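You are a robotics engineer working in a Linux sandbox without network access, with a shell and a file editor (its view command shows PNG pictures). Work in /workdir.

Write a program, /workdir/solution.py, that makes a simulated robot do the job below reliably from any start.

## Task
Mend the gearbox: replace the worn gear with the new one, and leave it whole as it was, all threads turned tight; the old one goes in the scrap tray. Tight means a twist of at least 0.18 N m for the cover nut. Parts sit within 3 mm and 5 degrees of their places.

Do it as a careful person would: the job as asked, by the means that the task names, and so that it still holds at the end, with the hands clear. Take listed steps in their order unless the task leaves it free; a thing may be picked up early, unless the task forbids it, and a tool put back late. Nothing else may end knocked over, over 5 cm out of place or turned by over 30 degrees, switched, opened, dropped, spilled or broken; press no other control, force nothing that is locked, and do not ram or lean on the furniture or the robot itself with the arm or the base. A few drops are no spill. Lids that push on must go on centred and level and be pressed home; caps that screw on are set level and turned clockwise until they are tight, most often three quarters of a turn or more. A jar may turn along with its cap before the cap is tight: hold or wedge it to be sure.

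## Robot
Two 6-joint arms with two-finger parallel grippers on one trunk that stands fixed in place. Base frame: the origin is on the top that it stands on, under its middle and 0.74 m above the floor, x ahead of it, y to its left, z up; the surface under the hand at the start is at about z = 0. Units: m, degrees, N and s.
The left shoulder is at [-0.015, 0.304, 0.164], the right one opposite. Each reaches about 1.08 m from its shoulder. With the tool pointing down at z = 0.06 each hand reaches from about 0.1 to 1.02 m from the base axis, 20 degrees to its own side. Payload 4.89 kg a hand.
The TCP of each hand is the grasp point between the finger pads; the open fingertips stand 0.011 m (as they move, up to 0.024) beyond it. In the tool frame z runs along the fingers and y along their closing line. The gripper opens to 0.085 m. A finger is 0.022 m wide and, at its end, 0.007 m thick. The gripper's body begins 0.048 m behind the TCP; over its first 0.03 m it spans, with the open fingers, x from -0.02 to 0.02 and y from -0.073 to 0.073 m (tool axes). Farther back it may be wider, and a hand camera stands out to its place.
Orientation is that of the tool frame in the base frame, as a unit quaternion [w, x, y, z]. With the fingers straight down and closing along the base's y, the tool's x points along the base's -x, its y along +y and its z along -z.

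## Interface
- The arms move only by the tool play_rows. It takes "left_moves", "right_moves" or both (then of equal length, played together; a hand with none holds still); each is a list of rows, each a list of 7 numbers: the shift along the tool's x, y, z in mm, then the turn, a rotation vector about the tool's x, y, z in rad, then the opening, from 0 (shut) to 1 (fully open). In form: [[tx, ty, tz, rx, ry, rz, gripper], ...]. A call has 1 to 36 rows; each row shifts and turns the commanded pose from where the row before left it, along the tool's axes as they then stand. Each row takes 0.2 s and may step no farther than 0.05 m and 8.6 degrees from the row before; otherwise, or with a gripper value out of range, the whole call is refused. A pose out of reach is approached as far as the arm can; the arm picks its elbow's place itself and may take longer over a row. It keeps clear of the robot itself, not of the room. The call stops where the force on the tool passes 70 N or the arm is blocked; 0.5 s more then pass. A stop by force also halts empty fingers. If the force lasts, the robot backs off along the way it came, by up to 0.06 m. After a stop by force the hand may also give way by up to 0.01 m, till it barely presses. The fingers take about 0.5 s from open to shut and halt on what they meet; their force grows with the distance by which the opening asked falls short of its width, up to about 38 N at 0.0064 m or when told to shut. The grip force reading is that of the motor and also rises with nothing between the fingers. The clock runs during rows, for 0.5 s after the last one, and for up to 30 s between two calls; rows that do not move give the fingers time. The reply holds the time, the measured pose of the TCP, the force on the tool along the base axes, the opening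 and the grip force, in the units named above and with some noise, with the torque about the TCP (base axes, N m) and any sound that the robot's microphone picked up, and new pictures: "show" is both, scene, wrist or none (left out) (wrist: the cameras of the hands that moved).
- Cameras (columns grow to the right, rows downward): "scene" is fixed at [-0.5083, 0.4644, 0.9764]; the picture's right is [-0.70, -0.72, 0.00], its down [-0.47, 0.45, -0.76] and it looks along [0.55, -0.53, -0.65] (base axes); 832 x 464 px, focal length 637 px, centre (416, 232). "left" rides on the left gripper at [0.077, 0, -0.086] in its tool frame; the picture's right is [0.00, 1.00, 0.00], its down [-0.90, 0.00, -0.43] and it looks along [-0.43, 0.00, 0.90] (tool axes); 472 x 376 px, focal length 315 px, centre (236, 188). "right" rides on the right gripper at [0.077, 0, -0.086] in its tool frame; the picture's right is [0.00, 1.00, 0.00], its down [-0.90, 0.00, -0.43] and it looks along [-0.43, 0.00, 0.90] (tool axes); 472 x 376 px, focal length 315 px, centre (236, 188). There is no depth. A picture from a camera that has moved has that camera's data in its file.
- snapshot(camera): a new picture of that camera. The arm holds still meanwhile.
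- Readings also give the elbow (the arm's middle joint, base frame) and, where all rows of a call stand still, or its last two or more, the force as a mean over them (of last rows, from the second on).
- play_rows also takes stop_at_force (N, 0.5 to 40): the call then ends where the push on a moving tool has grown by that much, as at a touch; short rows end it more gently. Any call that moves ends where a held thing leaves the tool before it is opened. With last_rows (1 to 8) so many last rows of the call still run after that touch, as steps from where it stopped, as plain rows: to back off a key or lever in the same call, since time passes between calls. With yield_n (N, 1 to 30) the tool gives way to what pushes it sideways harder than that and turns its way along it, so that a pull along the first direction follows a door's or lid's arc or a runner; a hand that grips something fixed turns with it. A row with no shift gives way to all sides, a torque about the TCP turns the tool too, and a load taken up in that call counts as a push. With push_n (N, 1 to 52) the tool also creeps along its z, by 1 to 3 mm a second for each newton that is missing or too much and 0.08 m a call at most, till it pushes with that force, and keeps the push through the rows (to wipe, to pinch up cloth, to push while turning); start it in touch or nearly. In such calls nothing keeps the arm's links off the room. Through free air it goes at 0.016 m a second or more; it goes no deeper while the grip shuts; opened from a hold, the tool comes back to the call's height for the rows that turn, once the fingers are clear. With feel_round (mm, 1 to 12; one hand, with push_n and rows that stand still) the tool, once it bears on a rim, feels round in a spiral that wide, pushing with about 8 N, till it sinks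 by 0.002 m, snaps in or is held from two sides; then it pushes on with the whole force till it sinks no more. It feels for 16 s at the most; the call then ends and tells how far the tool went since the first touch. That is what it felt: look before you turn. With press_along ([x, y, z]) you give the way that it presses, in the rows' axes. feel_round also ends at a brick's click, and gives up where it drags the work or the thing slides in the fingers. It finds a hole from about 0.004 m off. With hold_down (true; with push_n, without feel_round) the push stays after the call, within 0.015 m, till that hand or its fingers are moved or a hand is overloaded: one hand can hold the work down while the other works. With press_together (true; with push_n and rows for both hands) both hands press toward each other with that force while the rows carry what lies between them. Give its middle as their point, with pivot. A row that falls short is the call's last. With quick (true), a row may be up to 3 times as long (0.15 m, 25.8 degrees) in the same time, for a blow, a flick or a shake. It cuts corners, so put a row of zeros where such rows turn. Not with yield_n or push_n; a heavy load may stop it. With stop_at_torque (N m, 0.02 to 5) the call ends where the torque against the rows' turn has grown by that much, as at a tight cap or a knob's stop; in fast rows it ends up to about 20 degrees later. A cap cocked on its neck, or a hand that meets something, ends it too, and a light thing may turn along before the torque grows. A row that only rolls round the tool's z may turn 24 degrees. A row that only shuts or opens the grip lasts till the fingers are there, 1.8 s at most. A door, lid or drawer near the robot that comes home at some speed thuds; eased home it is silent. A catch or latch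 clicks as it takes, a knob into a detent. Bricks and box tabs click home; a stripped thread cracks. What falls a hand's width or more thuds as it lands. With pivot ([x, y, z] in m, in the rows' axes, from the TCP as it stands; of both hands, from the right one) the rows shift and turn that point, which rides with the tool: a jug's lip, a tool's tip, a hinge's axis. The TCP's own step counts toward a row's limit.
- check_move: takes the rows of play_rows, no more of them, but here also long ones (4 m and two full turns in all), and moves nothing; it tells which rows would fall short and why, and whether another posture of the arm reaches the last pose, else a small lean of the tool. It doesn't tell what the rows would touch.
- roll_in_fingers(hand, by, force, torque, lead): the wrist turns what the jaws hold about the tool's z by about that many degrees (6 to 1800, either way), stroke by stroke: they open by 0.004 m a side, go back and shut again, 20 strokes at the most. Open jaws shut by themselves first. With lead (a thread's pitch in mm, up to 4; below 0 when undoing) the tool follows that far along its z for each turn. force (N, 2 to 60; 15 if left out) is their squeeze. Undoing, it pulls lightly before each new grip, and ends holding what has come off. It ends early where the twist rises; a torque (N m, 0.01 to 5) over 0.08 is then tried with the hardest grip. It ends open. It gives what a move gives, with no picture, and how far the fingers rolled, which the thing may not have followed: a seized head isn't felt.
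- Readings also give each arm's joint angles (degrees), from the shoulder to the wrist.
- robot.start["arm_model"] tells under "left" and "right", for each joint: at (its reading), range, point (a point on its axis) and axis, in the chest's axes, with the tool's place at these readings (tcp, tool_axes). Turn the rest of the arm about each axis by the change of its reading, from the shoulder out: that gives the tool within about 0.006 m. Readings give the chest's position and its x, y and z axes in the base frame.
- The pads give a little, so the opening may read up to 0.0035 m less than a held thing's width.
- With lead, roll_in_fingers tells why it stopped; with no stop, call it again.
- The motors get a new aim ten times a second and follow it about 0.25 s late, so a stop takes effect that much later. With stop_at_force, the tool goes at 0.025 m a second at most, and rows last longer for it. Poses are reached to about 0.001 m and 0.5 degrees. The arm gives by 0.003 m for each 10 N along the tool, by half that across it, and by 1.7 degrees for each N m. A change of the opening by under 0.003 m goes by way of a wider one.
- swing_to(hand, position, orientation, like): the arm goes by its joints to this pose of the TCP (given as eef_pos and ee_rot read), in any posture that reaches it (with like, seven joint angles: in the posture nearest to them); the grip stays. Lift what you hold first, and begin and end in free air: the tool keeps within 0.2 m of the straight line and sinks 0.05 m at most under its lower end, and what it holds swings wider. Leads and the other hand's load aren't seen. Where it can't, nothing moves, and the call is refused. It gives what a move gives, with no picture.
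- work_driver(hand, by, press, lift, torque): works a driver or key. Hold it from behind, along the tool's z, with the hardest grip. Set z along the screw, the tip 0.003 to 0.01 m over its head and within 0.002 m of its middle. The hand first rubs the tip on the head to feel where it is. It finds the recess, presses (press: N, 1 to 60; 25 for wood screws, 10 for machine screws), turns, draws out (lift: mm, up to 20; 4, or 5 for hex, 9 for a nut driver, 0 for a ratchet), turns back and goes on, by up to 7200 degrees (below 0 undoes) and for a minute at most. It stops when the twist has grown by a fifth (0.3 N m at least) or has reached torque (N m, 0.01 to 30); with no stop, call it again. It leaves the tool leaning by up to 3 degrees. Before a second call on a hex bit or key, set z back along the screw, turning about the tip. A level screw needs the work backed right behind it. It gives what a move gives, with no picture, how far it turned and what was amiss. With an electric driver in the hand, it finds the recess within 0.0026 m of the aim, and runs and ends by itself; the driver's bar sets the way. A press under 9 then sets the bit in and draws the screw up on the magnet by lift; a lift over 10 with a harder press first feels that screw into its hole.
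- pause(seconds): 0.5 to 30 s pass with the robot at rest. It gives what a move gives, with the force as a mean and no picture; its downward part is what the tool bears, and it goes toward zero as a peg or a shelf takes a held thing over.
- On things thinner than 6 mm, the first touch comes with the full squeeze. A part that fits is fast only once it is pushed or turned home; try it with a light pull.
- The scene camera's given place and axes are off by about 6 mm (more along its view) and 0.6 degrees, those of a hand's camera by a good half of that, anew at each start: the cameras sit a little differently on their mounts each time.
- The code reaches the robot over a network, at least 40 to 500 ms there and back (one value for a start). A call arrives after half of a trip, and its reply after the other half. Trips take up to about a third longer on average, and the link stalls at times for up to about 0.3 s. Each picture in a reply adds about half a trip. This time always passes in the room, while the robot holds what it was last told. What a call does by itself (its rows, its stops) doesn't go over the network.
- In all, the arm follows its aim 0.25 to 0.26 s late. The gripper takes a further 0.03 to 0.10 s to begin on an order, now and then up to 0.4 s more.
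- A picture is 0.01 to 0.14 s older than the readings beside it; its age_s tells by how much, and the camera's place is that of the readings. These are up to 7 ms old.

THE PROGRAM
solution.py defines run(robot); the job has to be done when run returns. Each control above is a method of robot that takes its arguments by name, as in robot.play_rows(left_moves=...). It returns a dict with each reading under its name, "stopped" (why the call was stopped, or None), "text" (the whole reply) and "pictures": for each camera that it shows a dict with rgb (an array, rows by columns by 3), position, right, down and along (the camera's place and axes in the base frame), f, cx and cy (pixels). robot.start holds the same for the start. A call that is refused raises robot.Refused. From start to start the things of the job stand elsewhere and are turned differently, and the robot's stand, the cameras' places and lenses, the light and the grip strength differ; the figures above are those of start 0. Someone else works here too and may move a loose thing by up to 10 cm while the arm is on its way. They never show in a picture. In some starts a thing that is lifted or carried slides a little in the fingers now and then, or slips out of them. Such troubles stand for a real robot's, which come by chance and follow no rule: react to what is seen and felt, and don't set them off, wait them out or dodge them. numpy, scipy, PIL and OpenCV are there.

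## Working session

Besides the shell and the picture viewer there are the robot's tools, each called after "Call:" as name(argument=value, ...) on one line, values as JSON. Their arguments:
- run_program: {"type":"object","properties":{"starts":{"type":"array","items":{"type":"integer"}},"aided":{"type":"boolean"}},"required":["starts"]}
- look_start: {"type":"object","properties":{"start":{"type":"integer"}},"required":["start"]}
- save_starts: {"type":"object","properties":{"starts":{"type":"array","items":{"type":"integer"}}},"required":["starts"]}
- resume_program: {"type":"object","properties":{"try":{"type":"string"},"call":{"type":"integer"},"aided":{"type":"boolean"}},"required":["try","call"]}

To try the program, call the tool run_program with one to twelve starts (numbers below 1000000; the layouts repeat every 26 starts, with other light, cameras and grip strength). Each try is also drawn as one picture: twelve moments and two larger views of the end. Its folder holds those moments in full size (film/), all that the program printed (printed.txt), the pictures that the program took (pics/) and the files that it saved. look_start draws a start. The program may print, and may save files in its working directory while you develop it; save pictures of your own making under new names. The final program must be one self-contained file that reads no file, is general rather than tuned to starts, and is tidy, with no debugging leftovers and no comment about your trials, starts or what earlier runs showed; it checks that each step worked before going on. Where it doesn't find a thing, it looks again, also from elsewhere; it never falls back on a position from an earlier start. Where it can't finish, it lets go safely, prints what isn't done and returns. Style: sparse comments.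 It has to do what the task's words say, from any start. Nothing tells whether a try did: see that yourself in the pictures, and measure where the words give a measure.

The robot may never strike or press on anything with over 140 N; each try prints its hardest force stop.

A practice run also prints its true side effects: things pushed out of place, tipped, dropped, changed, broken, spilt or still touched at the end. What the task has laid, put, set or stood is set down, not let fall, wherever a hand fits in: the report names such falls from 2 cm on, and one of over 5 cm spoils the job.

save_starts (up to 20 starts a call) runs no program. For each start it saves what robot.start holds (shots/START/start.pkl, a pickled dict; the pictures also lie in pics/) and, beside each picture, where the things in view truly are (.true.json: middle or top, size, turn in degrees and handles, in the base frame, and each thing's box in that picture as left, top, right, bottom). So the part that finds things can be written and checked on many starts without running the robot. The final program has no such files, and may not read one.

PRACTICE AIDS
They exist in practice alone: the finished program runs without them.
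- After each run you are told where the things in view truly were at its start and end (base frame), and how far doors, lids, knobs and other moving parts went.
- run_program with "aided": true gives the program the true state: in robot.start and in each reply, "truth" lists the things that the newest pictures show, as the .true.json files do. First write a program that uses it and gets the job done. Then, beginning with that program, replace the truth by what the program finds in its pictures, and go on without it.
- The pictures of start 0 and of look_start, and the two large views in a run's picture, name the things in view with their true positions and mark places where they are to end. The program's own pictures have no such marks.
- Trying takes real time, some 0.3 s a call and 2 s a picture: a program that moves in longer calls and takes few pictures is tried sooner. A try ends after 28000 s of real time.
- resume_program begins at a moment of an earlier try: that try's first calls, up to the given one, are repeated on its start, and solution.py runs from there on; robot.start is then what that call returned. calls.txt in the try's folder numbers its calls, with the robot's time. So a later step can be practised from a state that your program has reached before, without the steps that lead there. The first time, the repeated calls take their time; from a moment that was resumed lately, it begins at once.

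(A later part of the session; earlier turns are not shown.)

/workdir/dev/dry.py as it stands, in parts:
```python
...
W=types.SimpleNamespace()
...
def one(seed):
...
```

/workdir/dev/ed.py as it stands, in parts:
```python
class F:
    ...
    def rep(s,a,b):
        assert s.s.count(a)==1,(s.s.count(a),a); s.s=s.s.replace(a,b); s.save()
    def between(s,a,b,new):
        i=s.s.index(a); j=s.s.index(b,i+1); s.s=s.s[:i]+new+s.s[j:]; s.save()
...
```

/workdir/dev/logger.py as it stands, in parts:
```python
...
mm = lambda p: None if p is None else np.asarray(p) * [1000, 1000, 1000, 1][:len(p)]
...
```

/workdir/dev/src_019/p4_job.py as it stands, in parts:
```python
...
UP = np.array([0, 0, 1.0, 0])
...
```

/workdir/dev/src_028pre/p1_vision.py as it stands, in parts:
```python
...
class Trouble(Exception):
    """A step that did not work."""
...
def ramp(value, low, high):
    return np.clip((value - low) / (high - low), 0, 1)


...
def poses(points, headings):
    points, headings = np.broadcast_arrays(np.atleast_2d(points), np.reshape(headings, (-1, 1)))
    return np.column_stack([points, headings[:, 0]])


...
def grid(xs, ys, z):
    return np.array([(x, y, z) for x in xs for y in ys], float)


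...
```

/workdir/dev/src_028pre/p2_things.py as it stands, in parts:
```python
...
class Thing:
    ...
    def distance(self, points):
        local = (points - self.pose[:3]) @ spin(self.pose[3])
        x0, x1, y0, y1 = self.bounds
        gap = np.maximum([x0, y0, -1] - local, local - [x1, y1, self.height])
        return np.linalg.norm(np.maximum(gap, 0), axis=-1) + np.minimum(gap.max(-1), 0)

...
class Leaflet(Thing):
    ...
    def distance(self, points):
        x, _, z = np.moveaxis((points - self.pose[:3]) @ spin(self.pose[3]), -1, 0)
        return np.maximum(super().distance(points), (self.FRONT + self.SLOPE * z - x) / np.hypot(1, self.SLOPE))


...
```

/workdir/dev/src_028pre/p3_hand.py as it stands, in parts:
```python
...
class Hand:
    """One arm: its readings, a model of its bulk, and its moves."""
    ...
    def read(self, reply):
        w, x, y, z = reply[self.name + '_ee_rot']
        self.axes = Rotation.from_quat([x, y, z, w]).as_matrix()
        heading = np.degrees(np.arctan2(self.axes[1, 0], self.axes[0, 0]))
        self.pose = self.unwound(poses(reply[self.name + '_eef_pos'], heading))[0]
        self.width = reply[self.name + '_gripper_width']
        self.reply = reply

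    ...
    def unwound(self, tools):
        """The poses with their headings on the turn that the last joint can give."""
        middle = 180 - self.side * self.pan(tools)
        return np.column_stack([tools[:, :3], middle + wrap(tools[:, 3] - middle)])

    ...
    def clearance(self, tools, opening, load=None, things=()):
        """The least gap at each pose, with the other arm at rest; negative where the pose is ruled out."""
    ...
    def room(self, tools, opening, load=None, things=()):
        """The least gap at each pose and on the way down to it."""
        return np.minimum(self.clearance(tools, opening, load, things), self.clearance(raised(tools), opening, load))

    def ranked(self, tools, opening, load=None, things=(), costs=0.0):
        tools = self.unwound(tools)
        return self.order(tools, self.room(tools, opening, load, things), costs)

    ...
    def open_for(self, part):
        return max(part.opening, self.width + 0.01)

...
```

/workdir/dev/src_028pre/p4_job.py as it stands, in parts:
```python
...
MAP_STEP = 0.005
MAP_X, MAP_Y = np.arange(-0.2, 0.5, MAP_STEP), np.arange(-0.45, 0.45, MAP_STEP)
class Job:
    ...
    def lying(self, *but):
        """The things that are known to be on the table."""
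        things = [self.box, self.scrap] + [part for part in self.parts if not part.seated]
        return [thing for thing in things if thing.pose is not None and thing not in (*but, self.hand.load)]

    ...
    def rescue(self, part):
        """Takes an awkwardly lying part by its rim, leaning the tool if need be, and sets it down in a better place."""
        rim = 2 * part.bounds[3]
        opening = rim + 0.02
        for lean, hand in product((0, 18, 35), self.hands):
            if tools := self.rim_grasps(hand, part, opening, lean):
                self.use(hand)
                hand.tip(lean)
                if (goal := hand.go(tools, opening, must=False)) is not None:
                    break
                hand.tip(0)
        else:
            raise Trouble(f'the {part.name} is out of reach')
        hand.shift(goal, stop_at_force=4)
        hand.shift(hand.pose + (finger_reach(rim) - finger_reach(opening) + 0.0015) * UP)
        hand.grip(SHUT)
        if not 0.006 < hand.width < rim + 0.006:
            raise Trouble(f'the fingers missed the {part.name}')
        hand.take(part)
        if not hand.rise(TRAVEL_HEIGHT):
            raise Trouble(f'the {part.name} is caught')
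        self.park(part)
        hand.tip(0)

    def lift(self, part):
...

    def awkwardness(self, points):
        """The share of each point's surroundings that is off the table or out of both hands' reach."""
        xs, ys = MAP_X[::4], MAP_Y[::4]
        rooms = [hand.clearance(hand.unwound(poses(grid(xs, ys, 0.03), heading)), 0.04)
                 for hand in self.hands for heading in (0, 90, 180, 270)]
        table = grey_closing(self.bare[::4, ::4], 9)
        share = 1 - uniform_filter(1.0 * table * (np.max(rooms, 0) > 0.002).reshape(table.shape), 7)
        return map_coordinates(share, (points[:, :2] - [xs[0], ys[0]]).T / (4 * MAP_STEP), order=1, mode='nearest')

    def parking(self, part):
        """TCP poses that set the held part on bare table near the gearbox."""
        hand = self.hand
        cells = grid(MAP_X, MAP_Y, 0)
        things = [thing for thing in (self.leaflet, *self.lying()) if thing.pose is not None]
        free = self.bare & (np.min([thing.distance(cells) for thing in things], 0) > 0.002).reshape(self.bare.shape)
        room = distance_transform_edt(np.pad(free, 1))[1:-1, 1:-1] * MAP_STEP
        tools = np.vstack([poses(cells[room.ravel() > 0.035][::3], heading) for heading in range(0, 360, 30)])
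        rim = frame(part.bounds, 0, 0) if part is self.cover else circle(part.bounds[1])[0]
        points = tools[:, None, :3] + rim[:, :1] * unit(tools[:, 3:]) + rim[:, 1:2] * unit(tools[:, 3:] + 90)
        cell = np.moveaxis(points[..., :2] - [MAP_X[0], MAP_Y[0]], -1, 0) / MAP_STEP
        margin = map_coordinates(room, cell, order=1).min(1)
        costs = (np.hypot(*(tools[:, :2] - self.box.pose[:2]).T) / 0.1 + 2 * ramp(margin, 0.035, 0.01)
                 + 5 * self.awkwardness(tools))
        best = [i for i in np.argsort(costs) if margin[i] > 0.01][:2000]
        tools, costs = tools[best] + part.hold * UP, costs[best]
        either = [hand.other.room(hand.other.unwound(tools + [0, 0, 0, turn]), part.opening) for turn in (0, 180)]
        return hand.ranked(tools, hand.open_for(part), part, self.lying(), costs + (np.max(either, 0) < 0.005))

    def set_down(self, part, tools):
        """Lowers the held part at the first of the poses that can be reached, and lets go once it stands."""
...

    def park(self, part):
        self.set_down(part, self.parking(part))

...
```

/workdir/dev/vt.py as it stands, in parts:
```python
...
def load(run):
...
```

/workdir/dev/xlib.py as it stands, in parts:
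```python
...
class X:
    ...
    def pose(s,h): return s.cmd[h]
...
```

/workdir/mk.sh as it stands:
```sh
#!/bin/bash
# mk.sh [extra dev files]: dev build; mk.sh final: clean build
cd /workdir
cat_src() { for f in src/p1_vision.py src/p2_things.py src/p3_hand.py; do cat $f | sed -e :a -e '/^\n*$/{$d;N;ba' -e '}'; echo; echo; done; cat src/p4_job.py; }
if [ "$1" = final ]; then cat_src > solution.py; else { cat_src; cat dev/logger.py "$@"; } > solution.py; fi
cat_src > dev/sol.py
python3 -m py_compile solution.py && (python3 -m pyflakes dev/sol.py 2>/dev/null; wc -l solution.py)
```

```bash
cd /workdir; cat src/p2_things.py; cat dev/dry.py; cat dev/dry1.py; nproc
```

```text
# ---------------------------------------------------------------- things

class Thing:
    """Something on the table: its bulk, how it looks, and where it was last seen."""
    yaws = [0]
    look_ahead = 0.02
    kind = outline = None

    def __init__(self, name, bounds, height):
        self.name, self.bounds, self.height = name, bounds, height
        self.pose, self.score = None, 0.0

    def corners(self, pose, grow=0.0):
        xs, ys = np.add(self.bounds, [-grow, grow, -grow, grow]).reshape(2, 2)
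        return placed(np.vstack([grid(xs, ys, -grow), grid(xs, ys, self.height + grow)]), pose)

    def distance(self, points):
        local = (points - self.pose[:3]) @ spin(self.pose[3])
        x0, x1, y0, y1 = self.bounds
        gap = np.maximum([x0, y0, -1] - local, local - [x1, y1, self.height])
        return np.linalg.norm(np.maximum(gap, 0), axis=-1) + np.minimum(gap.max(-1), 0)

    def spot(self, views, span=0.43, near=False, least=0.6):
        """Takes the best place for it in the views as its pose, if that scores well enough."""
        centre, step, yaws = (0.05, 0.0), 0.004, self.yaws
        if near:
            centre, step = self.pose, 0.002
            yaws = self.pose[3] + np.arange(-30, 31, 3) if len(yaws) > 1 else yaws
        score, (x, y, yaw) = match(views, self.pattern, centre, span, yaws, step)
        if score > least:
            self.pose, self.score = np.array([x, y, 0.0, yaw]), score
        return score > least

    def measure(self, view):
        """Updates the pose from a close view; tells whether it is there."""
        for searching in (False, True):
            if searching and not self.spot([view], 0.05, near=True):
                break
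            pose, fit = fit_outline([view], self.outline, self.pose, (0, 1, 3) if len(self.yaws) > 1 else (0, 1))
            if fit > 0.5:
                self.pose = pose
                return True
        return False

    def look_poses(self):
        """TCP poses from which to measure it, and how much each is to be avoided."""
        headings, farther = map(np.ravel, np.meshgrid(ANY_HEADING, [0, 0.03, 0.07]))
        behind = (CAMERA_PLACE[0] - self.look_ahead - farther)[:, None] * unit(headings)
        return poses(self.pose[:3] * [1, 1, 0] - behind + TRAVEL_HEIGHT * UP[:3], headings), farther / 0.007

    def poses_across(self, middle, half_width, height, sides=(-1, 1)):
        """Looks with the camera just inside a long edge, so that all four edges show against what is below."""
        choices = [0, -0.035, 0.035], sides, [0, -13, 13, -26, 26], [0, 0.04, 0.08]
        along, side, turn, rise = map(np.ravel, np.meshgrid(*choices))
        cameras = np.column_stack([middle + along, side * (half_width - 0.01), height + rise])
        headings = self.pose[3] + 90 * side + turn
        tools = poses(placed(cameras, self.pose) - CAMERA_PLACE[0] * unit(headings), headings)
        return tools, np.abs(along) / 0.012 + np.abs(turn) / 10 + rise / 0.03


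class Leaflet(Thing):
    """The leaning board. It faces the work, so its frame is set well in front of it, with x pointing at it."""
    yaws = np.arange(0, 360, 3)
    FRONT, SLOPE = 0.2, 0.717

    def __init__(self):
        super().__init__('leaflet', (self.FRONT, self.FRONT + 0.2, -0.215, 0.215), 0.27)
        drawings = [self.face([0.018, 0.026], [0.13, 0.16, 0.19]), self.face([0.068], [-0.005, 0.04]),
                    self.face([0.048, 0.058], [-0.178, -0.165, -0.11])]
        self.pattern = [('not paper', self.border(0.007)), ('paper', self.border(-0.007)),
                        ('yellow', np.vstack(drawings))]

    def border(self, grow):
        sides = self.face(np.linspace(0.01, 0.08, 6), [-0.215 - grow, 0.215 + grow])
        return np.vstack([sides, grid([self.FRONT - grow], np.linspace(-0.2, 0.2, 15), 0)])

    def face(self, heights, ys):
        return np.vstack([grid([self.FRONT + self.SLOPE * z], ys, z) for z in heights])

    def corners(self, pose, grow=0.0):
        return placed(self.face(np.linspace(0, self.height, 10), np.linspace(-0.215, 0.215, 9)), pose)

    def distance(self, points):
        x, _, z = np.moveaxis((points - self.pose[:3]) @ spin(self.pose[3]), -1, 0)
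        return np.maximum(super().distance(points), (self.FRONT + self.SLOPE * z - x) / np.hypot(1, self.SLOPE))


class Tray(Thing):
    kind = 'red'
    yaws = np.arange(0, 90, 6)

    def __init__(self, name, colour):
        super().__init__(name, TRAY, 0.012)
        self.pattern = [(colour, frame(TRAY, 0.006, -0.006)), (colour, frame(TRAY, 0.006, -0.035)),
                        ('not ' + colour, frame(TRAY, 0.006, 0.008))]

    def measure(self, view):
        return self.spot([view], 0.1, near=True)

    def look_poses(self):
        return poses(self.pose[:3] + [0, 0, 0.14], ANY_HEADING), 0.0


class Box(Thing):
    """The gearbox: measured on its cover while that is on, else on its base plate."""
    kind = 'yellow'
    yaws = np.arange(0, 360, 5)

    def __init__(self, cover):
        super().__init__('gearbox', PLATE, 0.061)
        self.cover = cover

    @property
    def pattern(self):
        motor_end = ('grey', grid([-0.108, -0.095, -0.082], [-0.03, -0.02, 0.02, 0.03], PLATE_TOP))
        if self.cover.seated:
            return [('yellow', frame(COVER, 0.047, -0.005)), ('not yellow', frame(COVER, 0.047, 0.008)), motor_end]
        return [('grey', frame(PLATE, PLATE_TOP, -0.005)), ('not grey', frame(PLATE, PLATE_TOP, 0.007)),
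                ('yellow', grid(np.linspace(-0.055, 0.055, 8), [-0.023, 0.023], 0.016))]

    @property
    def outline(self):
        return ('yellow', *rectangle(COVER, 0.047)) if self.cover.seated else ('grey', *rectangle(PLATE, PLATE_TOP))

    def look_poses(self):
        return self.poses_across(0.01, COVER[3] if self.cover.seated else PLATE[3], 0.14)


class Part(Thing):
    """A part of the gearbox.

    seat: its place in the gearbox's frame; rest: how high its underside is when it first meets the
    stud or shaft; hold: the TCP's height over its underside; width: where the fingers take it.
    """

    def __init__(self, name, bounds, height, seat, rest, hold, width):
        super().__init__(name, bounds, height)
        self.seat, self.rest, self.hold, self.width = np.array(seat), rest, hold, width
        self.opening = width + 0.014
        self.seated = True

    def seat_pose(self, box):
        return np.r_[placed(self.seat, box.pose), box.pose[3]]

    def headings(self, pose, seated):
        return ANY_HEADING


class Nut(Part):
    kind = 'red'
    look_ahead = 0.008

    def __init__(self):
        super().__init__('cover nut', (-0.013, 0.013) * 2, 0.014, (0, 0, 0.047), STUD_TOP, 0.027, 0.026)
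        self.pattern = [('red', circle(0.009, 0.014)[0]), ('not red', circle(0.019, 0.014)[0])]
        self.outline = ('red', *circle(0.013, 0.014, 48))

    def in_seat(self, view, box):
        middle = self.seat_pose(box) + [0, 0, 0.003, 0]
        return view.sample(view.colour('red'), view.pixels(placed(self.pattern[0][1], middle))).mean() > 0.6


class Cover(Part):
    kind = 'yellow'
    yaws = np.arange(0, 180, 5)

    def __init__(self):
        super().__init__('cover', COVER, 0.015, (0, 0, 0.032), STUD_TOP - 0.011, 0.023, 0.056)
        self.pattern = [('yellow', frame(COVER, 0.015, -0.005)), ('not yellow', frame(COVER, 0.015, 0.008)),
                        ('not grey', frame(COVER, 0.015, 0.02))]
        self.outline = ('yellow', *rectangle(COVER, 0.015))

    def spot(self, views, *args, **options):
        yaw = self.pose[3]
        found = super().spot(views, *args, **options)
        self.pose[3] = yaw + wrap(self.pose[3] - yaw, 180)
        return found

    def in_seat(self, view, box):
        expected = self.seat_pose(box)
        pose, fit = fit_outline([view], self.outline, expected)
        return fit > 0.6 and apart(pose, expected) < 0.003 and abs(pose[3] - expected[3]) < 3

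    def headings(self, pose, seated):
        return pose[3] + np.array([0.0, 180.0])

    def look_poses(self):
        return self.poses_across(0, COVER[3], 0.108)


class Gear(Part):
    """Taken by its hub or pinion with the fingertips on the disc, so that it cannot tip in them."""
    kind = 'gear'
    DISC = 0.008
    COOLNESS = {'blue': (0.6, 3.0), 'white': (0.05, 0.55), 'brown': (-0.5, 0.0)}

    def __init__(self, name, colour, height, seat, rest, width):
        super().__init__(name, (-0.021, 0.021) * 2, height, seat, rest, self.DISC + 0.024, width)
        self.opening, self.coolness = 0.026, self.COOLNESS[colour]
        self.pattern = [(colour, np.vstack([circle(r, 0.01)[0] for r in (0.011, 0.015)])),
                        ('not ' + colour, circle(0.028, 0.01)[0])]

    def headings(self, pose, seated):
        return pose[3] + np.add.outer([0, 180], [0, -15, 15, -30, 30]).ravel() if seated else ANY_HEADING

    def measure(self, view):
        for span in (0.015, 0.07):
            centre, strength = fit_teeth(view, np.r_[self.pose[:2], 0.01], span)
            face = np.median(view.sample(view.coolness(), view.pixels(centre + circle(0.014)[0])))
            if strength > 0.5 and self.coolness[0] < face < self.coolness[1]:
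                self.pose = np.r_[centre[:2], 0, 0]
                return True
        return False

    def in_seat(self, view, box):
        expected = self.seat_pose(box)[:3] + [0, 0, self.DISC]
        centre, strength = fit_teeth(view, expected, 0.004)
        return strength > 0.6 and apart(centre, expected) < 0.002


"""Kinematic dry run of the planner: dry.py FIRST LAST [p_move p_drop]"""
import sys
exec(open('/workdir/dev/vt.py').read())
from multiprocessing import Pool
import builtins, traceback
LAY=pickle.load(open('/workdir/dev/lay2.pkl','rb'))
PM,PD=(map(float,sys.argv[3:5]) if len(sys.argv)>4 else (.15,.05))
W=types.SimpleNamespace()
def print(*a): W.log.append(' '.join(map(str,a)))
def spot_free(part,c):
    j=W.j; rim=frame(part.bounds,0,0) if part is j.cover else circle(part.bounds[1])[0]; pts=placed(np.vstack([rim,[0,0,0]]),c)
    if not W.table[tuple(np.clip(np.round((c[:2]-[MAP_X[0],MAP_Y[0]])/MAP_STEP).astype(int),0,[len(MAP_X)-1,len(MAP_Y)-1]))]: return False
    if np.hypot(*pts[:,:2].T).min()<.06 or min(np.hypot(*(pts[:,:2]-h.base[:2]).T).min() for h in j.hands)<.085: return False
    for t in (j.leaflet,j.box,j.scrap,*j.parts):
        if t is not part and not (t in j.parts and W.seated[t.name]):
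            t2=copy.copy(t); t2.pose=W.pose[t.name]
            if t2.distance(pts).min()<.001: return False
    return True
def scatter(part,c,lo,hi):
    for k in range(300):
        p=np.r_[c[:2]+W.rng.uniform(lo,hi+k*.0003)*unit(W.rng.uniform(0,360))[:2],0,c[3]+W.rng.uniform(-25,25)]
        if spot_free(part,p): W.pose[part.name]=p; return
class Rb:
    Refused=KeyError
    def __init__(s,st): s.start=st; s.L=dict(st); s.rows=0
    def check_move(s,**k): return {'text':''}
    def play_rows(s,**k):
        n='left' if 'left_moves' in k else 'right'; L=s.L=dict(s.L); q=L[n+'_ee_rot']; R=Rotation.from_quat([*q[1:],q[0]]); p=np.array(L[n+'_eef_pos']); h=next(h for h in W.j.hands if h.name==n)
        T=[]; rows=k[n+'_moves']; assert 1<=len(rows)<=36; drop=W.rng.integers(len(rows)) if W.held and len(rows)>5 and p[2]<.3 and W.rng.random()<PD else -1
        for i,r in enumerate(rows):
            assert np.linalg.norm(r[:3])<=50.01 and (np.linalg.norm(r[3:6])<=.15 or np.abs(r[3:5]).max()==0),r
            p=p+R.apply(np.array(r[:3])/1e3); R=R*Rotation.from_rotvec(r[3:6]); s.rows+=1; M=R.as_matrix(); T.append(np.r_[p,np.degrees(np.arctan2(M[1,0],M[0,0]))])
            if i==drop and p[2]>.06: scatter(W.held,T[-1],0,.04); print('drop',W.held.name,mm(W.pose[W.held.name])); W.held=None; break
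        w=r[6]*.085
        if w==0 and not W.held and p[2]<.095:
            for part in W.j.parts[::-1]:
                if apart(p,W.pose[part.name])<.012 and part is W.want: W.held=part; W.seated[part.name]=False; W.turn=W.pose[part.name][3]-T[-1][3]
        if W.held and w>0:
            W.pose[W.held.name]=np.r_[p[:2],0,T[-1][3]+W.turn]; W.seated[W.held.name]=apart(p,W.held.seat_pose(W.j.box))<.004; W.held=None
        L[n+'_gripper_width']=W.held.width-.001 if W.held else w; L[n+'_eef_pos']=p; q=R.as_quat(); L[n+'_ee_rot']=[q[3],*q[:3]]; L['stopped']=None; L[n+'_force']=[0,0,0]
        if h.lean==0:
            C,r,_=h.body(np.array(T),L[n+'_gripper_width']); t2=copy.copy(W.j.leaflet); t2.pose=W.pose['leaflet']; G=(t2.distance(C)-r)[:,2:]
            if G.min()<W.gap: W.gap=G.min(); W.where=(n,mm(T[G.min(1).argmin()]),G.min(0).argmin()+2,[f.name for f in traceback.extract_stack() if f.filename=='<string>'][2:])
        return L
class V:
    def __init__(s,h): s.heading=h.pose[3]
    def hide(s,c): pass
Hand.view=lambda h:V(h)
Camera.learn_wood=lambda c,v:None
def top_view(*a): return W.bare.astype(float),np.ones(W.bare.shape)
def spot(t,views,span=.43,near=False,least=.6):
    p=W.pose[t.name]
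    if near and apart(p,t.pose)>span: return False
    t.pose=p*[1,1,0,1]+W.rng.normal(0,1,4)*[.003,.003,0,.6]; t.score=.9; return True
def measure(t,view):
    p=W.pose[t.name]
    if apart(p,t.pose)>.06: return False
    t.pose=p*[1,1,0,1]+W.rng.normal(0,1,4)*[.0004,.0004,0,.3]; return True
for c in (Thing,Cover): c.spot=spot
for c in (Thing,Tray,Gear,Cover,Nut): c.measure=measure
for c in (Nut,Cover,Gear): c.in_seat=lambda t,v,b:W.seated[t.name]
def fit_outline(v,o,p,*a,**k): return W.pose['gearbox'].copy(),1
def settle(h,lowest,*a,**k): h.shift(np.r_[h.pose[:2],lowest+.006,h.pose[3]]); return True
Hand.settle=settle
def strokes(j):
    lo,hi=j.hand.stroke(j.nut.opening); W.stroke=min(W.stroke,hi-lo); j.hand.roll(W.rng.choice([lo,hi])-j.hand.pose[3])
Job.unscrew=Job.start_thread=strokes
def tighten(j,nut):
    j.approach(nut,None); j.hand.lower(np.r_[nut.pose[:3]+[0,0,nut.hold+.009],j.hand.pose[3]]); strokes(j); j.locate(j.box)
Job.tighten=tighten
_g,_r,_b=Job.grasp,Job.rescue,Hand.back_out
def grasp(j,part):
    W.want=part
    if not part.seated and W.rng.random()<PM and part.name not in W.moved:
        W.moved.add(part.name); scatter(part,W.pose[part.name],.03,.1); print('moved',part.name,mm(W.pose[part.name]))
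    _g(j,part)
def rescue(j,part,*a,**k): W.want=part; print('rescue',part.name); _r(j,part,*a,**k)
def back_out(h):
    r=_b(h)
    if r: print('backed out')
    return r
Job.grasp,Job.rescue,Hand.back_out=grasp,rescue,back_out
def one(seed):
    rng=np.random.default_rng(seed); s=seed%26; st,tr,bare=LAY[s][rng.integers(len(LAY[s]))]
    rb=Rb(st); j=Job(rb); vars(W).update(j=j,rng=rng,bare=bare,table=grey_closing(bare,36),log=[],held=None,want=None,gap=1,stroke=999,moved=set())
    W.pose={t.name:tpose(t,tr) for t in (j.leaflet,j.box,j.scrap,j.new)}; W.seated={p.name:p.seated for p in j.parts}
    j.box.pose=W.pose['gearbox']
    for p in j.parts[:4]: W.pose[p.name]=p.seat_pose(j.box)
    j.box.pose=None
    if rng.random()<.6:
        for h in j.hands: h.span=abs(h.base[1])+.088
    if rng.random()<.4:
        gr=j.get_ready; j.get_ready=lambda:(gr(),j.use(j.hand.other))
    try: j.run()
    except Exception: print(traceback.format_exc()[-600:])
    return seed,'mended' in W.log[-1],W.gap,W.stroke,rb.rows,W.log,W.where
if __name__=='__main__':
    with Pool(2) as p: R=p.map(one,range(int(sys.argv[1]),int(sys.argv[2])),1)
    P=builtins.print; pickle.dump(R,open('/tmp/dry.pkl','wb'))
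    P('ok',sum(r[1] for r in R),'of',len(R),'least gaps',np.sort([r[2]*1e3 for r in R])[:6],'strokes',np.sort([r[3] for r in R])[:4],'rows',np.percentile([r[4] for r in R],[50,100]),
      *[f'{k}: {sum(k in l for r in R for l in r[5])}' for k in ('moved','drop','rescue','backed','no free','out of reach')])
    for r in sorted(R,key=lambda r:r[2])[:4]: P('gap %.0f'%(r[2]*1e3),r[0],r[0]%26,*r[6])
    for r in [r for r in R if not r[1]][:12]:
        P(r[0],r[0]%26,' | '.join(l[:60 if 'Traceback' not in l and 'File' not in l else 700] for i,l in enumerate(r[5]) if l not in r[5][max(i-2,0):i] and 'Not done' not in l)[-520:])
import sys
seed=int(sys.argv[1]); sys.argv=[0,0,0,*sys.argv[2:]]; __name__='x'
exec(open('/workdir/dev/dry.py').read())
def _w(name):
    f=getattr(Job,name)
    def g(s,*a,**k):
        print('  ',name,*[getattr(x,'name','') for x in a],s.hand.name,mm(s.hand.pose)); return f(s,*a,**k)
    setattr(Job,name,g)
for n in ('attempt','approach','grasp','park','survey','recover','rescue'): _w(n)
r=one(seed); builtins.print('\n'.join(r[5][:int(__import__('os').environ.get('N',70))])); builtins.print(r[2],r[6],{k:mm(v) for k,v in W.pose.items()},[h.span for h in W.j.hands])
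2
```

```bash
cd /workdir; export OMP_NUM_THREADS=1; N=60 python3 dev/dry1.py 14 0 0; cat dev/vt.py; cat dev/ed.py
```

```text
   attempt  left [408.6 449.  247.8 180. ]
   attempt  left [408.6 449.  380.  180. ]
   survey  left [408.6 449.  380.  180. ]
   survey  right [ -10. -160.  705.  180.]
   attempt  cover nut right [182.   88.7 140.  189.5]
   approach cover nut  right [182.   88.7 140.  189.5]
   grasp cover nut right [129.4  77.5 100.  195. ]
   park cover nut right [129.4  77.5  89.  405. ]
   attempt  cover right [220.  70.  19. 390.]
   approach cover  right [220.  70.  19. 390.]
   grasp cover right [128.2  76.8 100.  278.6]
   park cover right [128.2  76.8  74.  278.6]
   attempt  idler right [ 290. -215.   15.  270.]
   approach idler  right [ 290. -215.   15.  270.]
   grasp idler right [128.7  77.  100.   99.1]
   park idler right [128.7  77.   97.8  99.1]
   attempt  worn gear right [235.   0.  24. 120.]
   approach worn gear scrap tray right [235.   0.  24. 120.]
   grasp worn gear right [124.7 103.2 100.   99.2]
   park worn gear right [124.7 103.2  81.8  99.2]
   approach worn gear scrap tray right [205. 120.  24. 180.]
   grasp worn gear right [204.9 119.4 100.  165. ]
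   park worn gear right [204.9 119.4  45.8 165. ]
Trouble: no hand can bring the worn gear to the scrap tray.
   recover right [205. 120.  24. 180.]
   approach worn gear scrap tray right [205. 120. 100. 180.]
   grasp worn gear right [204.9 120.4 100.  180. ]
   park worn gear right [204.9 120.4  45.8 180. ]
   approach worn gear scrap tray right [205. 120.  24. 180.]
   grasp worn gear right [204.6 119.6 100.  165. ]
   park worn gear right [204.6 119.6  45.8 165. ]
Trouble: no hand can bring the worn gear to the scrap tray.
   recover right [205. 120.  24. 180.]
   approach worn gear scrap tray right [205. 120. 100. 180.]
   grasp worn gear right [204.9 120.  100.  165. ]
   park worn gear right [204.9 120.   45.8 165. ]
   approach worn gear scrap tray right [205. 120.  24. 180.]
   grasp worn gear right [205. 120. 100. 165.]
   park worn gear right [205.  120.   45.8 165. ]
Trouble: no hand can bring the worn gear to the scrap tray.
   recover right [205. 120.  24. 180.]
   approach worn gear scrap tray right [205. 120. 100. 180.]
   grasp worn gear right [204.7 120.1 100.  165. ]
   park worn gear right [204.7 120.1  45.8 165. ]
   approach worn gear scrap tray right [205. 120.  24. 180.]
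   grasp worn gear right [204.7 120.3 100.  165. ]
   park worn gear right [204.7 120.3  45.8 165. ]
Trouble: no hand can bring the worn gear to the scrap tray.
   recover right [205. 120.  24. 180.]
   approach worn gear scrap tray right [205. 120. 100. 180.]
   grasp worn gear right [205.1 120.5 100.  180. ]
   park worn gear right [205.1 120.5  45.8 180. ]
   approach worn gear scrap tray right [205. 120.  24. 180.]
   grasp worn gear right [205.6 119.7 100.  165. ]
   park worn gear right [205.6 119.7  45.8 165. ]
Trouble: no hand can bring the worn gear to the scrap tray.
   recover right [205. 120.  24. 180.]
   approach worn gear scrap tray right [205. 120. 100. 180.]
   grasp worn gear right [205.1 120.5 100.  180. ]
   park worn gear right [205.1 120.5  45.8 180. ]
0.045445774224338896 ('right', array([ 270.9, -129.1,  100. ,  -90. ]), np.int64(26), ['attempt', 'take_off', 'park', 'set_down', 'go', 'play', 'play_rows']) {'leaflet': array([122.2, 148.7,   0. ,  -4. ]), 'gearbox': array([128.8,  77.2,   0. , -81. ]), 'scrap tray': array([ 165., -104.,    0., -100.]), 'new gear': array([240., 171.,   0., 127.]), 'cover nut': array([220.,  70.,   0., 114.]), 'cover': array([ 290. , -215. ,    0. ,  -89.6]), 'idler': array([235. ,   0. ,   0. , -60.1]), 'worn gear': array([205. , 120. ,   0. , 119.8])} [np.float64(0.508), np.float64(0.508)]
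import sys,pickle,time,numpy as np,cv2,types
exec(open('/workdir/dev/sol.py').read())
np.set_printoptions(precision=1,suppress=True,linewidth=220)
mm=lambda p:None if p is None else np.asarray(p)*[1000,1000,1000,1][:len(p)]
def load9(s):
    d=pickle.load(open(f'/workdir/runs/009_start{s}/log.pkl','rb')); C={'left':Camera(),'right':Camera()}; V=[]
    for e in d['log']:
        if e['hand']=='scene': continue
        v=View(C[e['hand']],e['pic'],np.r_[e['pos'],0],e['w']); v.tag=e['tag']; v.e=e; V.append(v)
    for c in C.values():
        vs=[v for v in V if v.camera is c]
        if vs: c.learn_wood(vs[:3])
    return d['truth'],V
def load(run):
    d=pickle.load(open(f'/workdir/runs/{run}/log.pkl','rb')); V=[]
    for e in d['views']:
        c=Camera(); c.error=e['err']; c.wood=e['wood']
        if c.wood is None: c.wood=next((x['wood'] for x in d['views'] if x['hand']==e['hand'] and x['wood'] is not None),None)
        v=View(c,{**e['pic'],'rgb':cv2.imdecode(e['png'],1)},e['tool'],e['w']); v.e=e; v.n=e['n']; V.append(v)
    for h in ('left','right'):
        vs=[v for v in V if v.e['hand']==h]
        if vs and vs[0].camera.wood is None:
            vs[0].camera.learn_wood(vs[:4])
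            for v in vs: v.camera.wood=vs[0].camera.wood
    return d,V
def img(v,sc=1): return cv2.resize(np.clip(v.rgb[:,:,::-1]*min(3,230/np.percentile(v.rgb,98)),0,255).astype('u1'),None,fx=sc,fy=sc,interpolation=cv2.INTER_CUBIC)
def draw(v,pts,col=(0,255,0),im=None,sc=2):
    if im is None: im=img(v,sc)
    for p in pts: cv2.circle(im,tuple(np.round(((np.clip(p,-1e3,1e3)+.5)*sc-.5)*16).astype(int)),12,col,-1,cv2.LINE_AA,4)
    return im
def tile(ims,cols,out='a.png'):
    ims=list(ims)
    while len(ims)%cols: ims.append(ims[0]*0)
    cv2.imwrite('/workdir/dev/'+out,np.vstack([np.hstack(ims[i:i+cols]) for i in range(0,len(ims),cols)]))
def job(s): return Job(types.SimpleNamespace(Refused=KeyError,start=pickle.load(open(f'/workdir/shots/{s%26}/start.pkl','rb'))))
def tpose(t,truth):
    TN={'gearbox':'gearbox housing','cover':'gearbox cover','leaflet':'gearbox leaflet'}
    T=truth.get(TN.get(t.name,t.name))
    if T is None: return None
    c=np.r_[T.get('centre') or T.get('top'),T.get('yaw',0)]; c[2]=0
    if t.name=='gearbox': c[:3]+=.018*unit(c[3])
    if t.name=='leaflet': c[3]+=90; c[:3]-=.2965*unit(c[3])
    return c
def ortho(V,xs,ys,z=0):
    P=np.stack([*np.meshgrid(xs,ys,indexing='ij'),np.full((len(xs),len(ys)),z)],-1); tot=0;n=0
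    for v in V:
        px=v.pixels(P); s=v.sees(px); tot=tot+s[...,None]*np.stack([v.sample(v.rgb[:,:,c],px) for c in(2,1,0)],-1); n=n+s
    im=tot/np.maximum(n,1)[...,None]; return np.clip(im*min(3,220/np.percentile(im,98)),0,255).astype('u1')
def restore(d,k,j=None,s=0):
    j=Job(types.SimpleNamespace(Refused=KeyError,start=d['start'])); st=d['states'][k][3]
    j.hands.sort(key=lambda h:st['order'].index(h.name)); j.bare=st['bare']; j.undone=st['undone']
    for h in j.hands: vars(h.camera).update(st['cams'][h.name])
    for t in (j.leaflet,j.box,j.scrap,*j.parts):
        t.pose,se=st['things'][t.name]
        if se is not None: t.seated=se
    return j
class F:
    def __init__(s,n): s.p='/workdir/src/'+{1:'p1_vision',2:'p2_things',3:'p3_hand',4:'p4_job'}[n]+'.py'; s.s=open(s.p).read()
    def rep(s,a,b):
        assert s.s.count(a)==1,(s.s.count(a),a); s.s=s.s.replace(a,b); s.save()
    def between(s,a,b,new):
        i=s.s.index(a); j=s.s.index(b,i+1); s.s=s.s[:i]+new+s.s[j:]; s.save()
    def save(s): open(s.p,'w').write(s.s)
```

```bash
cd /workdir; export OMP_NUM_THREADS=1; for s in 25 21 9 23; do N=0 python3 dev/dry1.py $s 0 0; done
```

```text
0.0015705480745110056 ('left', array([523.2, 202.6, 282. , 180. ]), np.int64(26), ['attempt', '<lambda>', 'get_ready', 'shift', 'play', 'play_rows']) {'leaflet': array([174.9, -58.6,   0. ,  11. ]), 'gearbox': array([ 163.4,  -22.3,    0. , -115. ]), 'scrap tray': array([ 195., -226.,    0.,  -84.]), 'new gear': array([174.2,   1.9,   0. , -18. ]), 'cover nut': array([163.2, -21.7,   0. , -65. ]), 'cover': array([ 162.7,  -22.4,    0. , -115.6]), 'idler': array([163.2, -22.7,   0. , -40.2]), 'worn gear': array([ 199.7, -225.6,    0. , -120.6])} [np.float64(0.508), np.float64(0.508)]

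0.005330838775822106 ('right', array([ 507.4, -239.6,  279.3,  180. ]), np.int64(32), ['attempt', 'get_ready', 'shift', 'play', 'play_rows']) {'leaflet': array([ 82.9, -52.5,   0. ,   3. ]), 'gearbox': array([184. , -29.6,   0. , -67. ]), 'scrap tray': array([  73., -214.,    0.,  -78.]), 'new gear': array([ 174. ,   -5.8,    0. , -150.7]), 'cover nut': array([ 183.8,  -29.3,    0. , -172. ]), 'cover': array([184.6, -29.3,   0. , -66.5]), 'idler': array([183.5, -29.5,   0. , -96.3]), 'worn gear': array([  74.5, -216.6,    0. ,  -59.9])} [np.float64(0.5081), np.float64(0.5079)]

0.008193896427488006 ('right', array([ 466. , -312.3,  288.4,  180. ]), np.int64(31), ['attempt', 'get_ready', 'shift', 'play', 'play_rows']) {'leaflet': array([111.1, -15. ,   0. ,  -6. ]), 'gearbox': array([204.4, -26.7,   0. , -79. ]), 'scrap tray': array([  70., -212.,    0., -108.]), 'new gear': array([199.4,  -1. ,   0. , -57.1]), 'cover nut': array([ 205.1,  -26.6,    0. , -159. ]), 'cover': array([203.7, -27.3,   0. , -79.5]), 'idler': array([ 205.2,  -26.5,    0. , -139.2]), 'worn gear': array([  66.9, -217.5,    0. ,  -89.6])} [np.float64(0.5082), np.float64(0.5078)]

0.013237865232227291 ('right', array([ 567.8, -294.8,  288.7,  180. ]), np.int64(32), ['attempt', 'get_ready', 'shift', 'play', 'play_rows']) {'leaflet': array([151.5, -23.8,   0. ,  -1. ]), 'gearbox': array([ 222.4,  -35.3,    0. , -115. ]), 'scrap tray': array([ 137., -229.,    0., -104.]), 'new gear': array([ 234.1,  -11.5,    0. , -277.2]), 'cover nut': array([ 222.5,  -35.3,    0. , -550. ]), 'cover': array([ 222.1,  -35.5,    0. , -115.1]), 'idler': array([ 222.4,  -35.4,    0. , -114.4]), 'worn gear': array([ 134. , -233.9,    0. , -119.8])} [np.float64(0.5079), np.float64(0.5081)]
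```

```bash
cd /workdir; export OMP_NUM_THREADS=1; cat > /tmp/e.py <<'EOF'
exec(open('/workdir/dev/ed.py').read())
f=F(4)
f.between("    def awkwardness(self, points):","    def parking(self, part):",'''    def awkwardness(self, points, hands):
        """The share of each point's surroundings that is off the table or out of these hands' reach."""
        xs, ys = MAP_X[::4], MAP_Y[::4]
        rooms = [hand.clearance(hand.unwound(poses(grid(xs, ys, 0.03), heading)), 0.04)
                 for hand in hands for heading in (0, 90, 180, 270)]
        table = grey_closing(self.bare[::4, ::4], 9)
        share = 1 - uniform_filter(1.0 * table * (np.max(rooms, 0) > 0.002).reshape(table.shape), 7)
        return map_coordinates(share, (points[:, :2] - [xs[0], ys[0]]).T / (4 * MAP_STEP), order=1, mode='nearest')

''')
f.rep('''    def parking(self, part):
        """TCP poses that set the held part on bare table near the gearbox."""''','''    def parking(self, part, handing_over):
        """TCP poses that set the held part on bare table near the gearbox, if possible in both hands' reach."""''')
f.rep("+ 5 * self.awkwardness(tools))","+ 5 * self.awkwardness(tools, [hand.other] if handing_over else self.hands))")
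f.rep('''        return hand.ranked(tools, hand.open_for(part), part, self.lying(), costs + (np.max(either, 0) < 0.005))''',
'''        costs += (10 if handing_over else 1) * (np.max(either, 0) < 0.005)
        return hand.ranked(tools, hand.open_for(part), part, self.lying(), costs)''')
f.rep('''    def park(self, part):
        self.set_down(part, self.parking(part))''','''    def park(self, part, handing_over=False):
        self.set_down(part, self.parking(part, handing_over))''')
f.rep('''                return
            self.park(part)
        raise Trouble(f'no hand''','''                return
            self.park(part, handing_over=True)
        raise Trouble(f'no hand''')
EOF
python3 /tmp/e.py; ./mk.sh; sed -i "s/            if G.min()<W.gap:/            if G.min()<W.gap and W.j.leaflet.pose is not None:/" dev/dry.py; N=40 python3 dev/dry1.py 14 0 0 | tail -22; time python3 dev/dry.py 0 104 0 0
```

```text
1469 solution.py
   attempt  worn gear right [235.   0.  24. 120.]
   approach worn gear scrap tray right [235.   0.  24. 120.]
   grasp worn gear right [124.7 103.2 100.   99.2]
   park worn gear right [124.7 103.2  81.8  99.2]
   approach worn gear scrap tray right [255. 105.  24. 120.]
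   grasp worn gear left [254.9 104.4 100.  180. ]
   attempt  new gear left [ 222.1 -107.2  100.   180. ]
   approach new gear gearbox left [185.3  23.6 140.  176.2]
   grasp new gear right [240.3 170.6 100.  180. ]
   attempt  idler right [178.8  75.3 140.  189. ]
   approach idler gearbox right [178.5  75.6 140.  189.3]
   grasp idler right [235.4  -0.1 100.  180. ]
   attempt  cover right [178.6  75.3 140.  189. ]
   approach cover gearbox right [178.3  74.8 140.  188.8]
   grasp cover right [ 290.3 -215.7  100.   270.7]
   attempt  cover nut right [ 72.2  57.3 140.  369. ]
   approach cover nut gearbox right [ 72.4  57.9 140.  369.1]
   grasp cover nut right [219.7  70.3 100.  180. ]
   attempt  cover nut right [188.7  77.  140.  188.9]
   approach cover nut  right [188.7  77.  140.  188.9]
The gearbox is mended.
0.03976160703139989 ('right', array([255., 105.,  24., 120.]), np.int64(33), ['attempt', 'discard', 'fetch', 'park', 'set_down', 'release', 'grip', 'play', 'play_rows']) {'leaflet': array([122.2, 148.7,   0. ,  -4. ]), 'gearbox': array([128.8,  77.2,   0. , -81. ]), 'scrap tray': array([ 165., -104.,    0., -100.]), 'new gear': array([124.8, 103.1,   0. ,  46. ]), 'cover nut': array([128.9,  77.8,   0. ,  19. ]), 'cover': array([128.9,  76.5,   0. , -81.3]), 'idler': array([ 128.7,   77.5,    0. , -141.1]), 'worn gear': array([ 164.9, -107. ,    0. ,  -60.2])} [np.float64(0.508), np.float64(0.508)]
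ok 103 of 104 least gaps [21.5 25.6 26.4 26.6 26.7 26.7] strokes [320. 320. 320. 320.] rows [ 948. 1159.] moved: 0 drop: 0 rescue: 0 backed: 0 no free: 6 out of reach: 0
gap 21 75 23 right [ 280. -205.   15.  -90.] 28 ['take_off', 'park', 'set_down', 'release', 'grip', 'play']
gap 26 49 23 left [ 275. -205.   15.  -90.] 28 ['take_off', 'park', 'set_down', 'release', 'grip', 'play']
gap 26 71 19 right [246.2 148.9  34.   75. ] 32 ['put_on', 'fetch', 'grasp', 'shift', 'play']
gap 27 89 11 left [275. 200.  15. -90.] 28 ['take_off', 'park', 'set_down', 'release', 'grip', 'play']
59 7 Trouble: the left hand has no free way.
real	5m27.611s
user	9m11.506s
sys	1m25.938s
```

```bash
cd /workdir; export OMP_NUM_THREADS=1; N=30 python3 dev/dry1.py 59 0 0
```

```text
   attempt  left [502.5 249.9 299.7 180. ]
   attempt  right [ -10. -160.  705.  180.]
   survey  right [ -10. -160.  705.  180.]
   survey  left [-10. 160. 705. 180.]
   attempt  cover nut left [ 74.9  -5.9 140.   29.7]
   approach cover nut  left [ 74.9  -5.9 140.   29.7]
   grasp cover nut left [123.7  24.9 100.   30. ]
   park cover nut left [123.7  24.9  89.  280. ]
   attempt  cover left [205.  55.  19. 210.]
   approach cover  left [205.  55.  19. 210.]
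   grasp cover left [123.6  23.2 100.  106.7]
   park cover left [123.6  23.2  74.  106.7]
   attempt  idler left [ 180. -195.   15.   90.]
   approach idler  left [ 180. -195.   15.   90.]
   grasp idler left [124.   24.3 100.  107.2]
   park idler left [124.   24.3  97.8 107.2]
Trouble: the left hand has no free way.
   recover left [124.   24.3  97.8 107.2]
   park idler left [124.   24.3  97.8 107.2]
Trouble: the left hand has no free way.
   recover left [124.   24.3  97.8 107.2]
   park idler left [124.   24.3  97.8 107.2]
Trouble: the left hand has no free way.
   recover left [124.   24.3  97.8 107.2]
   park idler left [124.   24.3  97.8 107.2]
Trouble: the left hand has no free way.
   recover left [124.   24.3  97.8 107.2]
   park idler left [124.   24.3  97.8 107.2]
Trouble: the left hand has no free way.
   recover left [124.   24.3  97.8 107.2]
0.07480741293758662 ('right', array([ 164.6,   86.7,  220. , -162.4]), np.int64(2), ['attempt', 'check_cameras', 'calibrate', 'look', 'go', 'play', 'play_rows']) {'leaflet': array([ 65.5,  -5.8,   0. , 181. ]), 'gearbox': array([123.7,  24.2,   0. , 107. ]), 'scrap tray': array([ 23., 227.,   0., 114.]), 'new gear': array([  16., -241.,    0.,  102.]), 'cover nut': array([205.,  55.,   0., -73.]), 'cover': array([ 180. , -195. ,    0. ,   90.3]), 'idler': array([124. ,  24.3,   0. , 107. ]), 'worn gear': array([131.3,  -0.7,  19. , 107. ])} [np.float64(0.508), np.float64(0.508)]
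```

```bash
cd /workdir; export OMP_NUM_THREADS=1; cat > dev/dry2.py <<'EOF'
import sys
seed=int(sys.argv[1]); sys.argv=[0,0,0,*sys.argv[2:]]; __name__='x'
exec(open('/workdir/dev/dry.py').read())
class Stop(BaseException): pass
_go=Hand.go
def go(h,goals,*a,**k):
    try: return _go(h,goals,*a,**k)
    except Trouble as e:
        if 'no free' in str(e): W.goals=goals; raise Stop
        raise
Hand.go=go
try: one(seed)
except Stop: pass
j=W.j; h=j.hand; P=builtins.print
P(h.name,mm(h.pose),len(W.goals),[mm(g) for g in W.goals[:8]],h.load and h.load.name)
cells=grid(MAP_X,MAP_Y,0); im=np.zeros((*j.bare.shape,3),'u1'); im[j.bare]=(90,130,170)
for t in (j.leaflet,*j.lying()): im[(t.distance(cells)<0).reshape(j.bare.shape)]=(0,0,255) if t is j.leaflet else (0,200,200)
for k,hh in enumerate(j.hands):
    r=np.max([hh.room(hh.unwound(poses(cells+[0,0,.03],a)),.026) for a in (0,90,180,270)],0).reshape(j.bare.shape)>0
    e=r^(cv2.erode(r.astype('u1'),np.ones((3,3)))>0); im[e]=[(0,255,0),(255,0,0)][k]
cv2.imwrite('/workdir/dev/a.png',cv2.resize(im[::-1,::-1],None,fx=5,fy=5,interpolation=0))
EOF
python3 dev/dry2.py 59 0 0
```

```text
left [124.   24.3  97.8 107.2] 0 [] idler
```

View /workdir/dev/a.png

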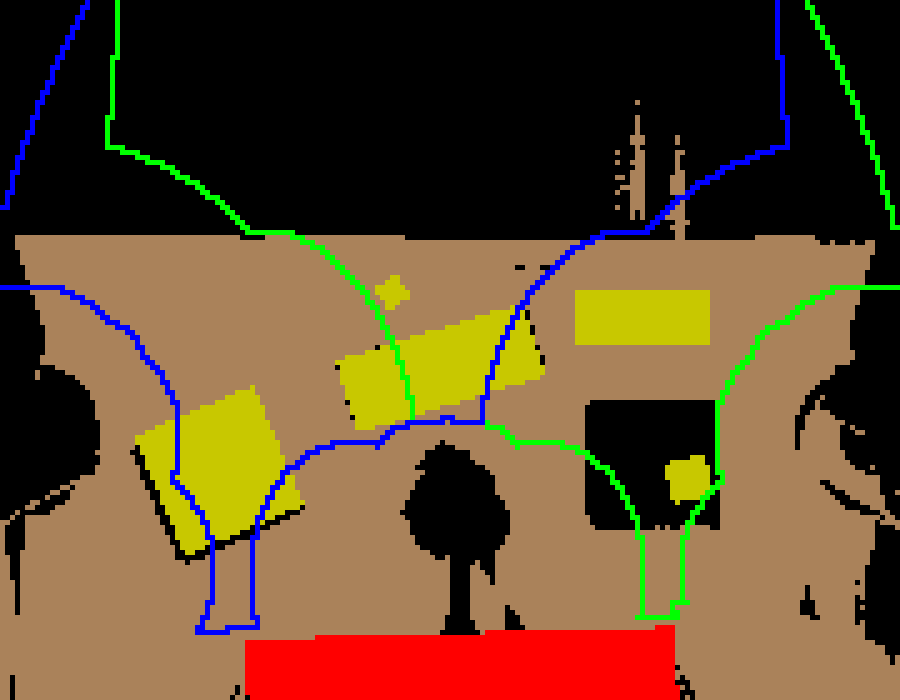

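```bash
cd /workdir; export OMP_NUM_THREADS=1; cat > /tmp/e.py <<'EOF'
exec(open('/workdir/dev/ed.py').read())
f=F(4)
f.between("        costs = (np.hypot(*(tools[:, :2] - self.box.pose[:2]).T) / 0.1","        either = [",'''        tools, margin = hand.unwound(tools[margin > 0.01] + part.hold * UP), margin[margin > 0.01]
        costs = (np.hypot(*(tools[:, :2] - self.box.pose[:2]).T) / 0.1 + 2 * ramp(margin, 0.035, 0.01)
                 + 5 * self.awkwardness(tools, [hand.other] if handing_over else self.hands))
        best = np.lexsort([costs, hand.clearance(tools, part.opening) <= 0])[:2000]
        tools, costs = tools[best], costs[best]
''')
EOF
python3 /tmp/e.py; ./mk.sh; time N=40 python3 dev/dry1.py 59 0 0 | tail -3; sed -n '/def parking/,/def set_down/p' src/p4_job.py
```

```text
1470 solution.py
   approach cover nut  left [180.8  33.5 140.  183.7]
The gearbox is mended.
0.07471117877930274 ('right', array([131.9,  -0.4, 100. , -73. ]), np.int64(2), ['attempt', 'discard', 'fetch', 'approach', 'go', 'play', 'play_rows']) {'leaflet': array([ 65.5,  -5.8,   0. , 181. ]), 'gearbox': array([123.7,  24.2,   0. , 107. ]), 'scrap tray': array([ 23., 227.,   0., 114.]), 'new gear': array([131.4,  -0.7,   0. , 388.9]), 'cover nut': array([ 124. ,   24.2,    0. , -183. ]), 'cover': array([124.2,  24.5,   0. , 106.6]), 'idler': array([124. ,  24.7,   0. , 256.4]), 'worn gear': array([ 26.8, 228.3,   0. , 105. ])} [np.float64(0.508), np.float64(0.508)]
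    def parking(self, part, handing_over):
        """TCP poses that set the held part on bare table near the gearbox, if possible in both hands' reach."""
        hand = self.hand
        cells = grid(MAP_X, MAP_Y, 0)
        things = [thing for thing in (self.leaflet, *self.lying()) if thing.pose is not None]
        free = self.bare & (np.min([thing.distance(cells) for thing in things], 0) > 0.002).reshape(self.bare.shape)
        room = distance_transform_edt(np.pad(free, 1))[1:-1, 1:-1] * MAP_STEP
        tools = np.vstack([poses(cells[room.ravel() > 0.035][::3], heading) for heading in range(0, 360, 30)])
        rim = frame(part.bounds, 0, 0) if part is self.cover else circle(part.bounds[1])[0]
        points = tools[:, None, :3] + rim[:, :1] * unit(tools[:, 3:]) + rim[:, 1:2] * unit(tools[:, 3:] + 90)
        cell = np.moveaxis(points[..., :2] - [MAP_X[0], MAP_Y[0]], -1, 0) / MAP_STEP
        margin = map_coordinates(room, cell, order=1).min(1)
        tools, margin = hand.unwound(tools[margin > 0.01] + part.hold * UP), margin[margin > 0.01]
        costs = (np.hypot(*(tools[:, :2] - self.box.pose[:2]).T) / 0.1 + 2 * ramp(margin, 0.035, 0.01)
                 + 5 * self.awkwardness(tools, [hand.other] if handing_over else self.hands))
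        best = np.lexsort([costs, hand.clearance(tools, part.opening) <= 0])[:2000]
        tools, costs = tools[best], costs[best]
        either = [hand.other.room(hand.other.unwound(tools + [0, 0, 0, turn]), part.opening) for turn in (0, 180)]
        costs += (10 if handing_over else 1) * (np.max(either, 0) < 0.005)
        return hand.ranked(tools, hand.open_for(part), part, self.lying(), costs)

    def set_down(self, part, tools):
real	0m7.401s
user	0m5.121s
sys	0m2.199s
```

```bash
cd /workdir; export OMP_NUM_THREADS=1; cp dev/sol.py /tmp/sol_a.py; (nohup python3 dev/dry.py 104 312 .25 .08 > /tmp/dry_a.txt 2>&1 &) ; sleep 2; echo started
```

```text
started
```

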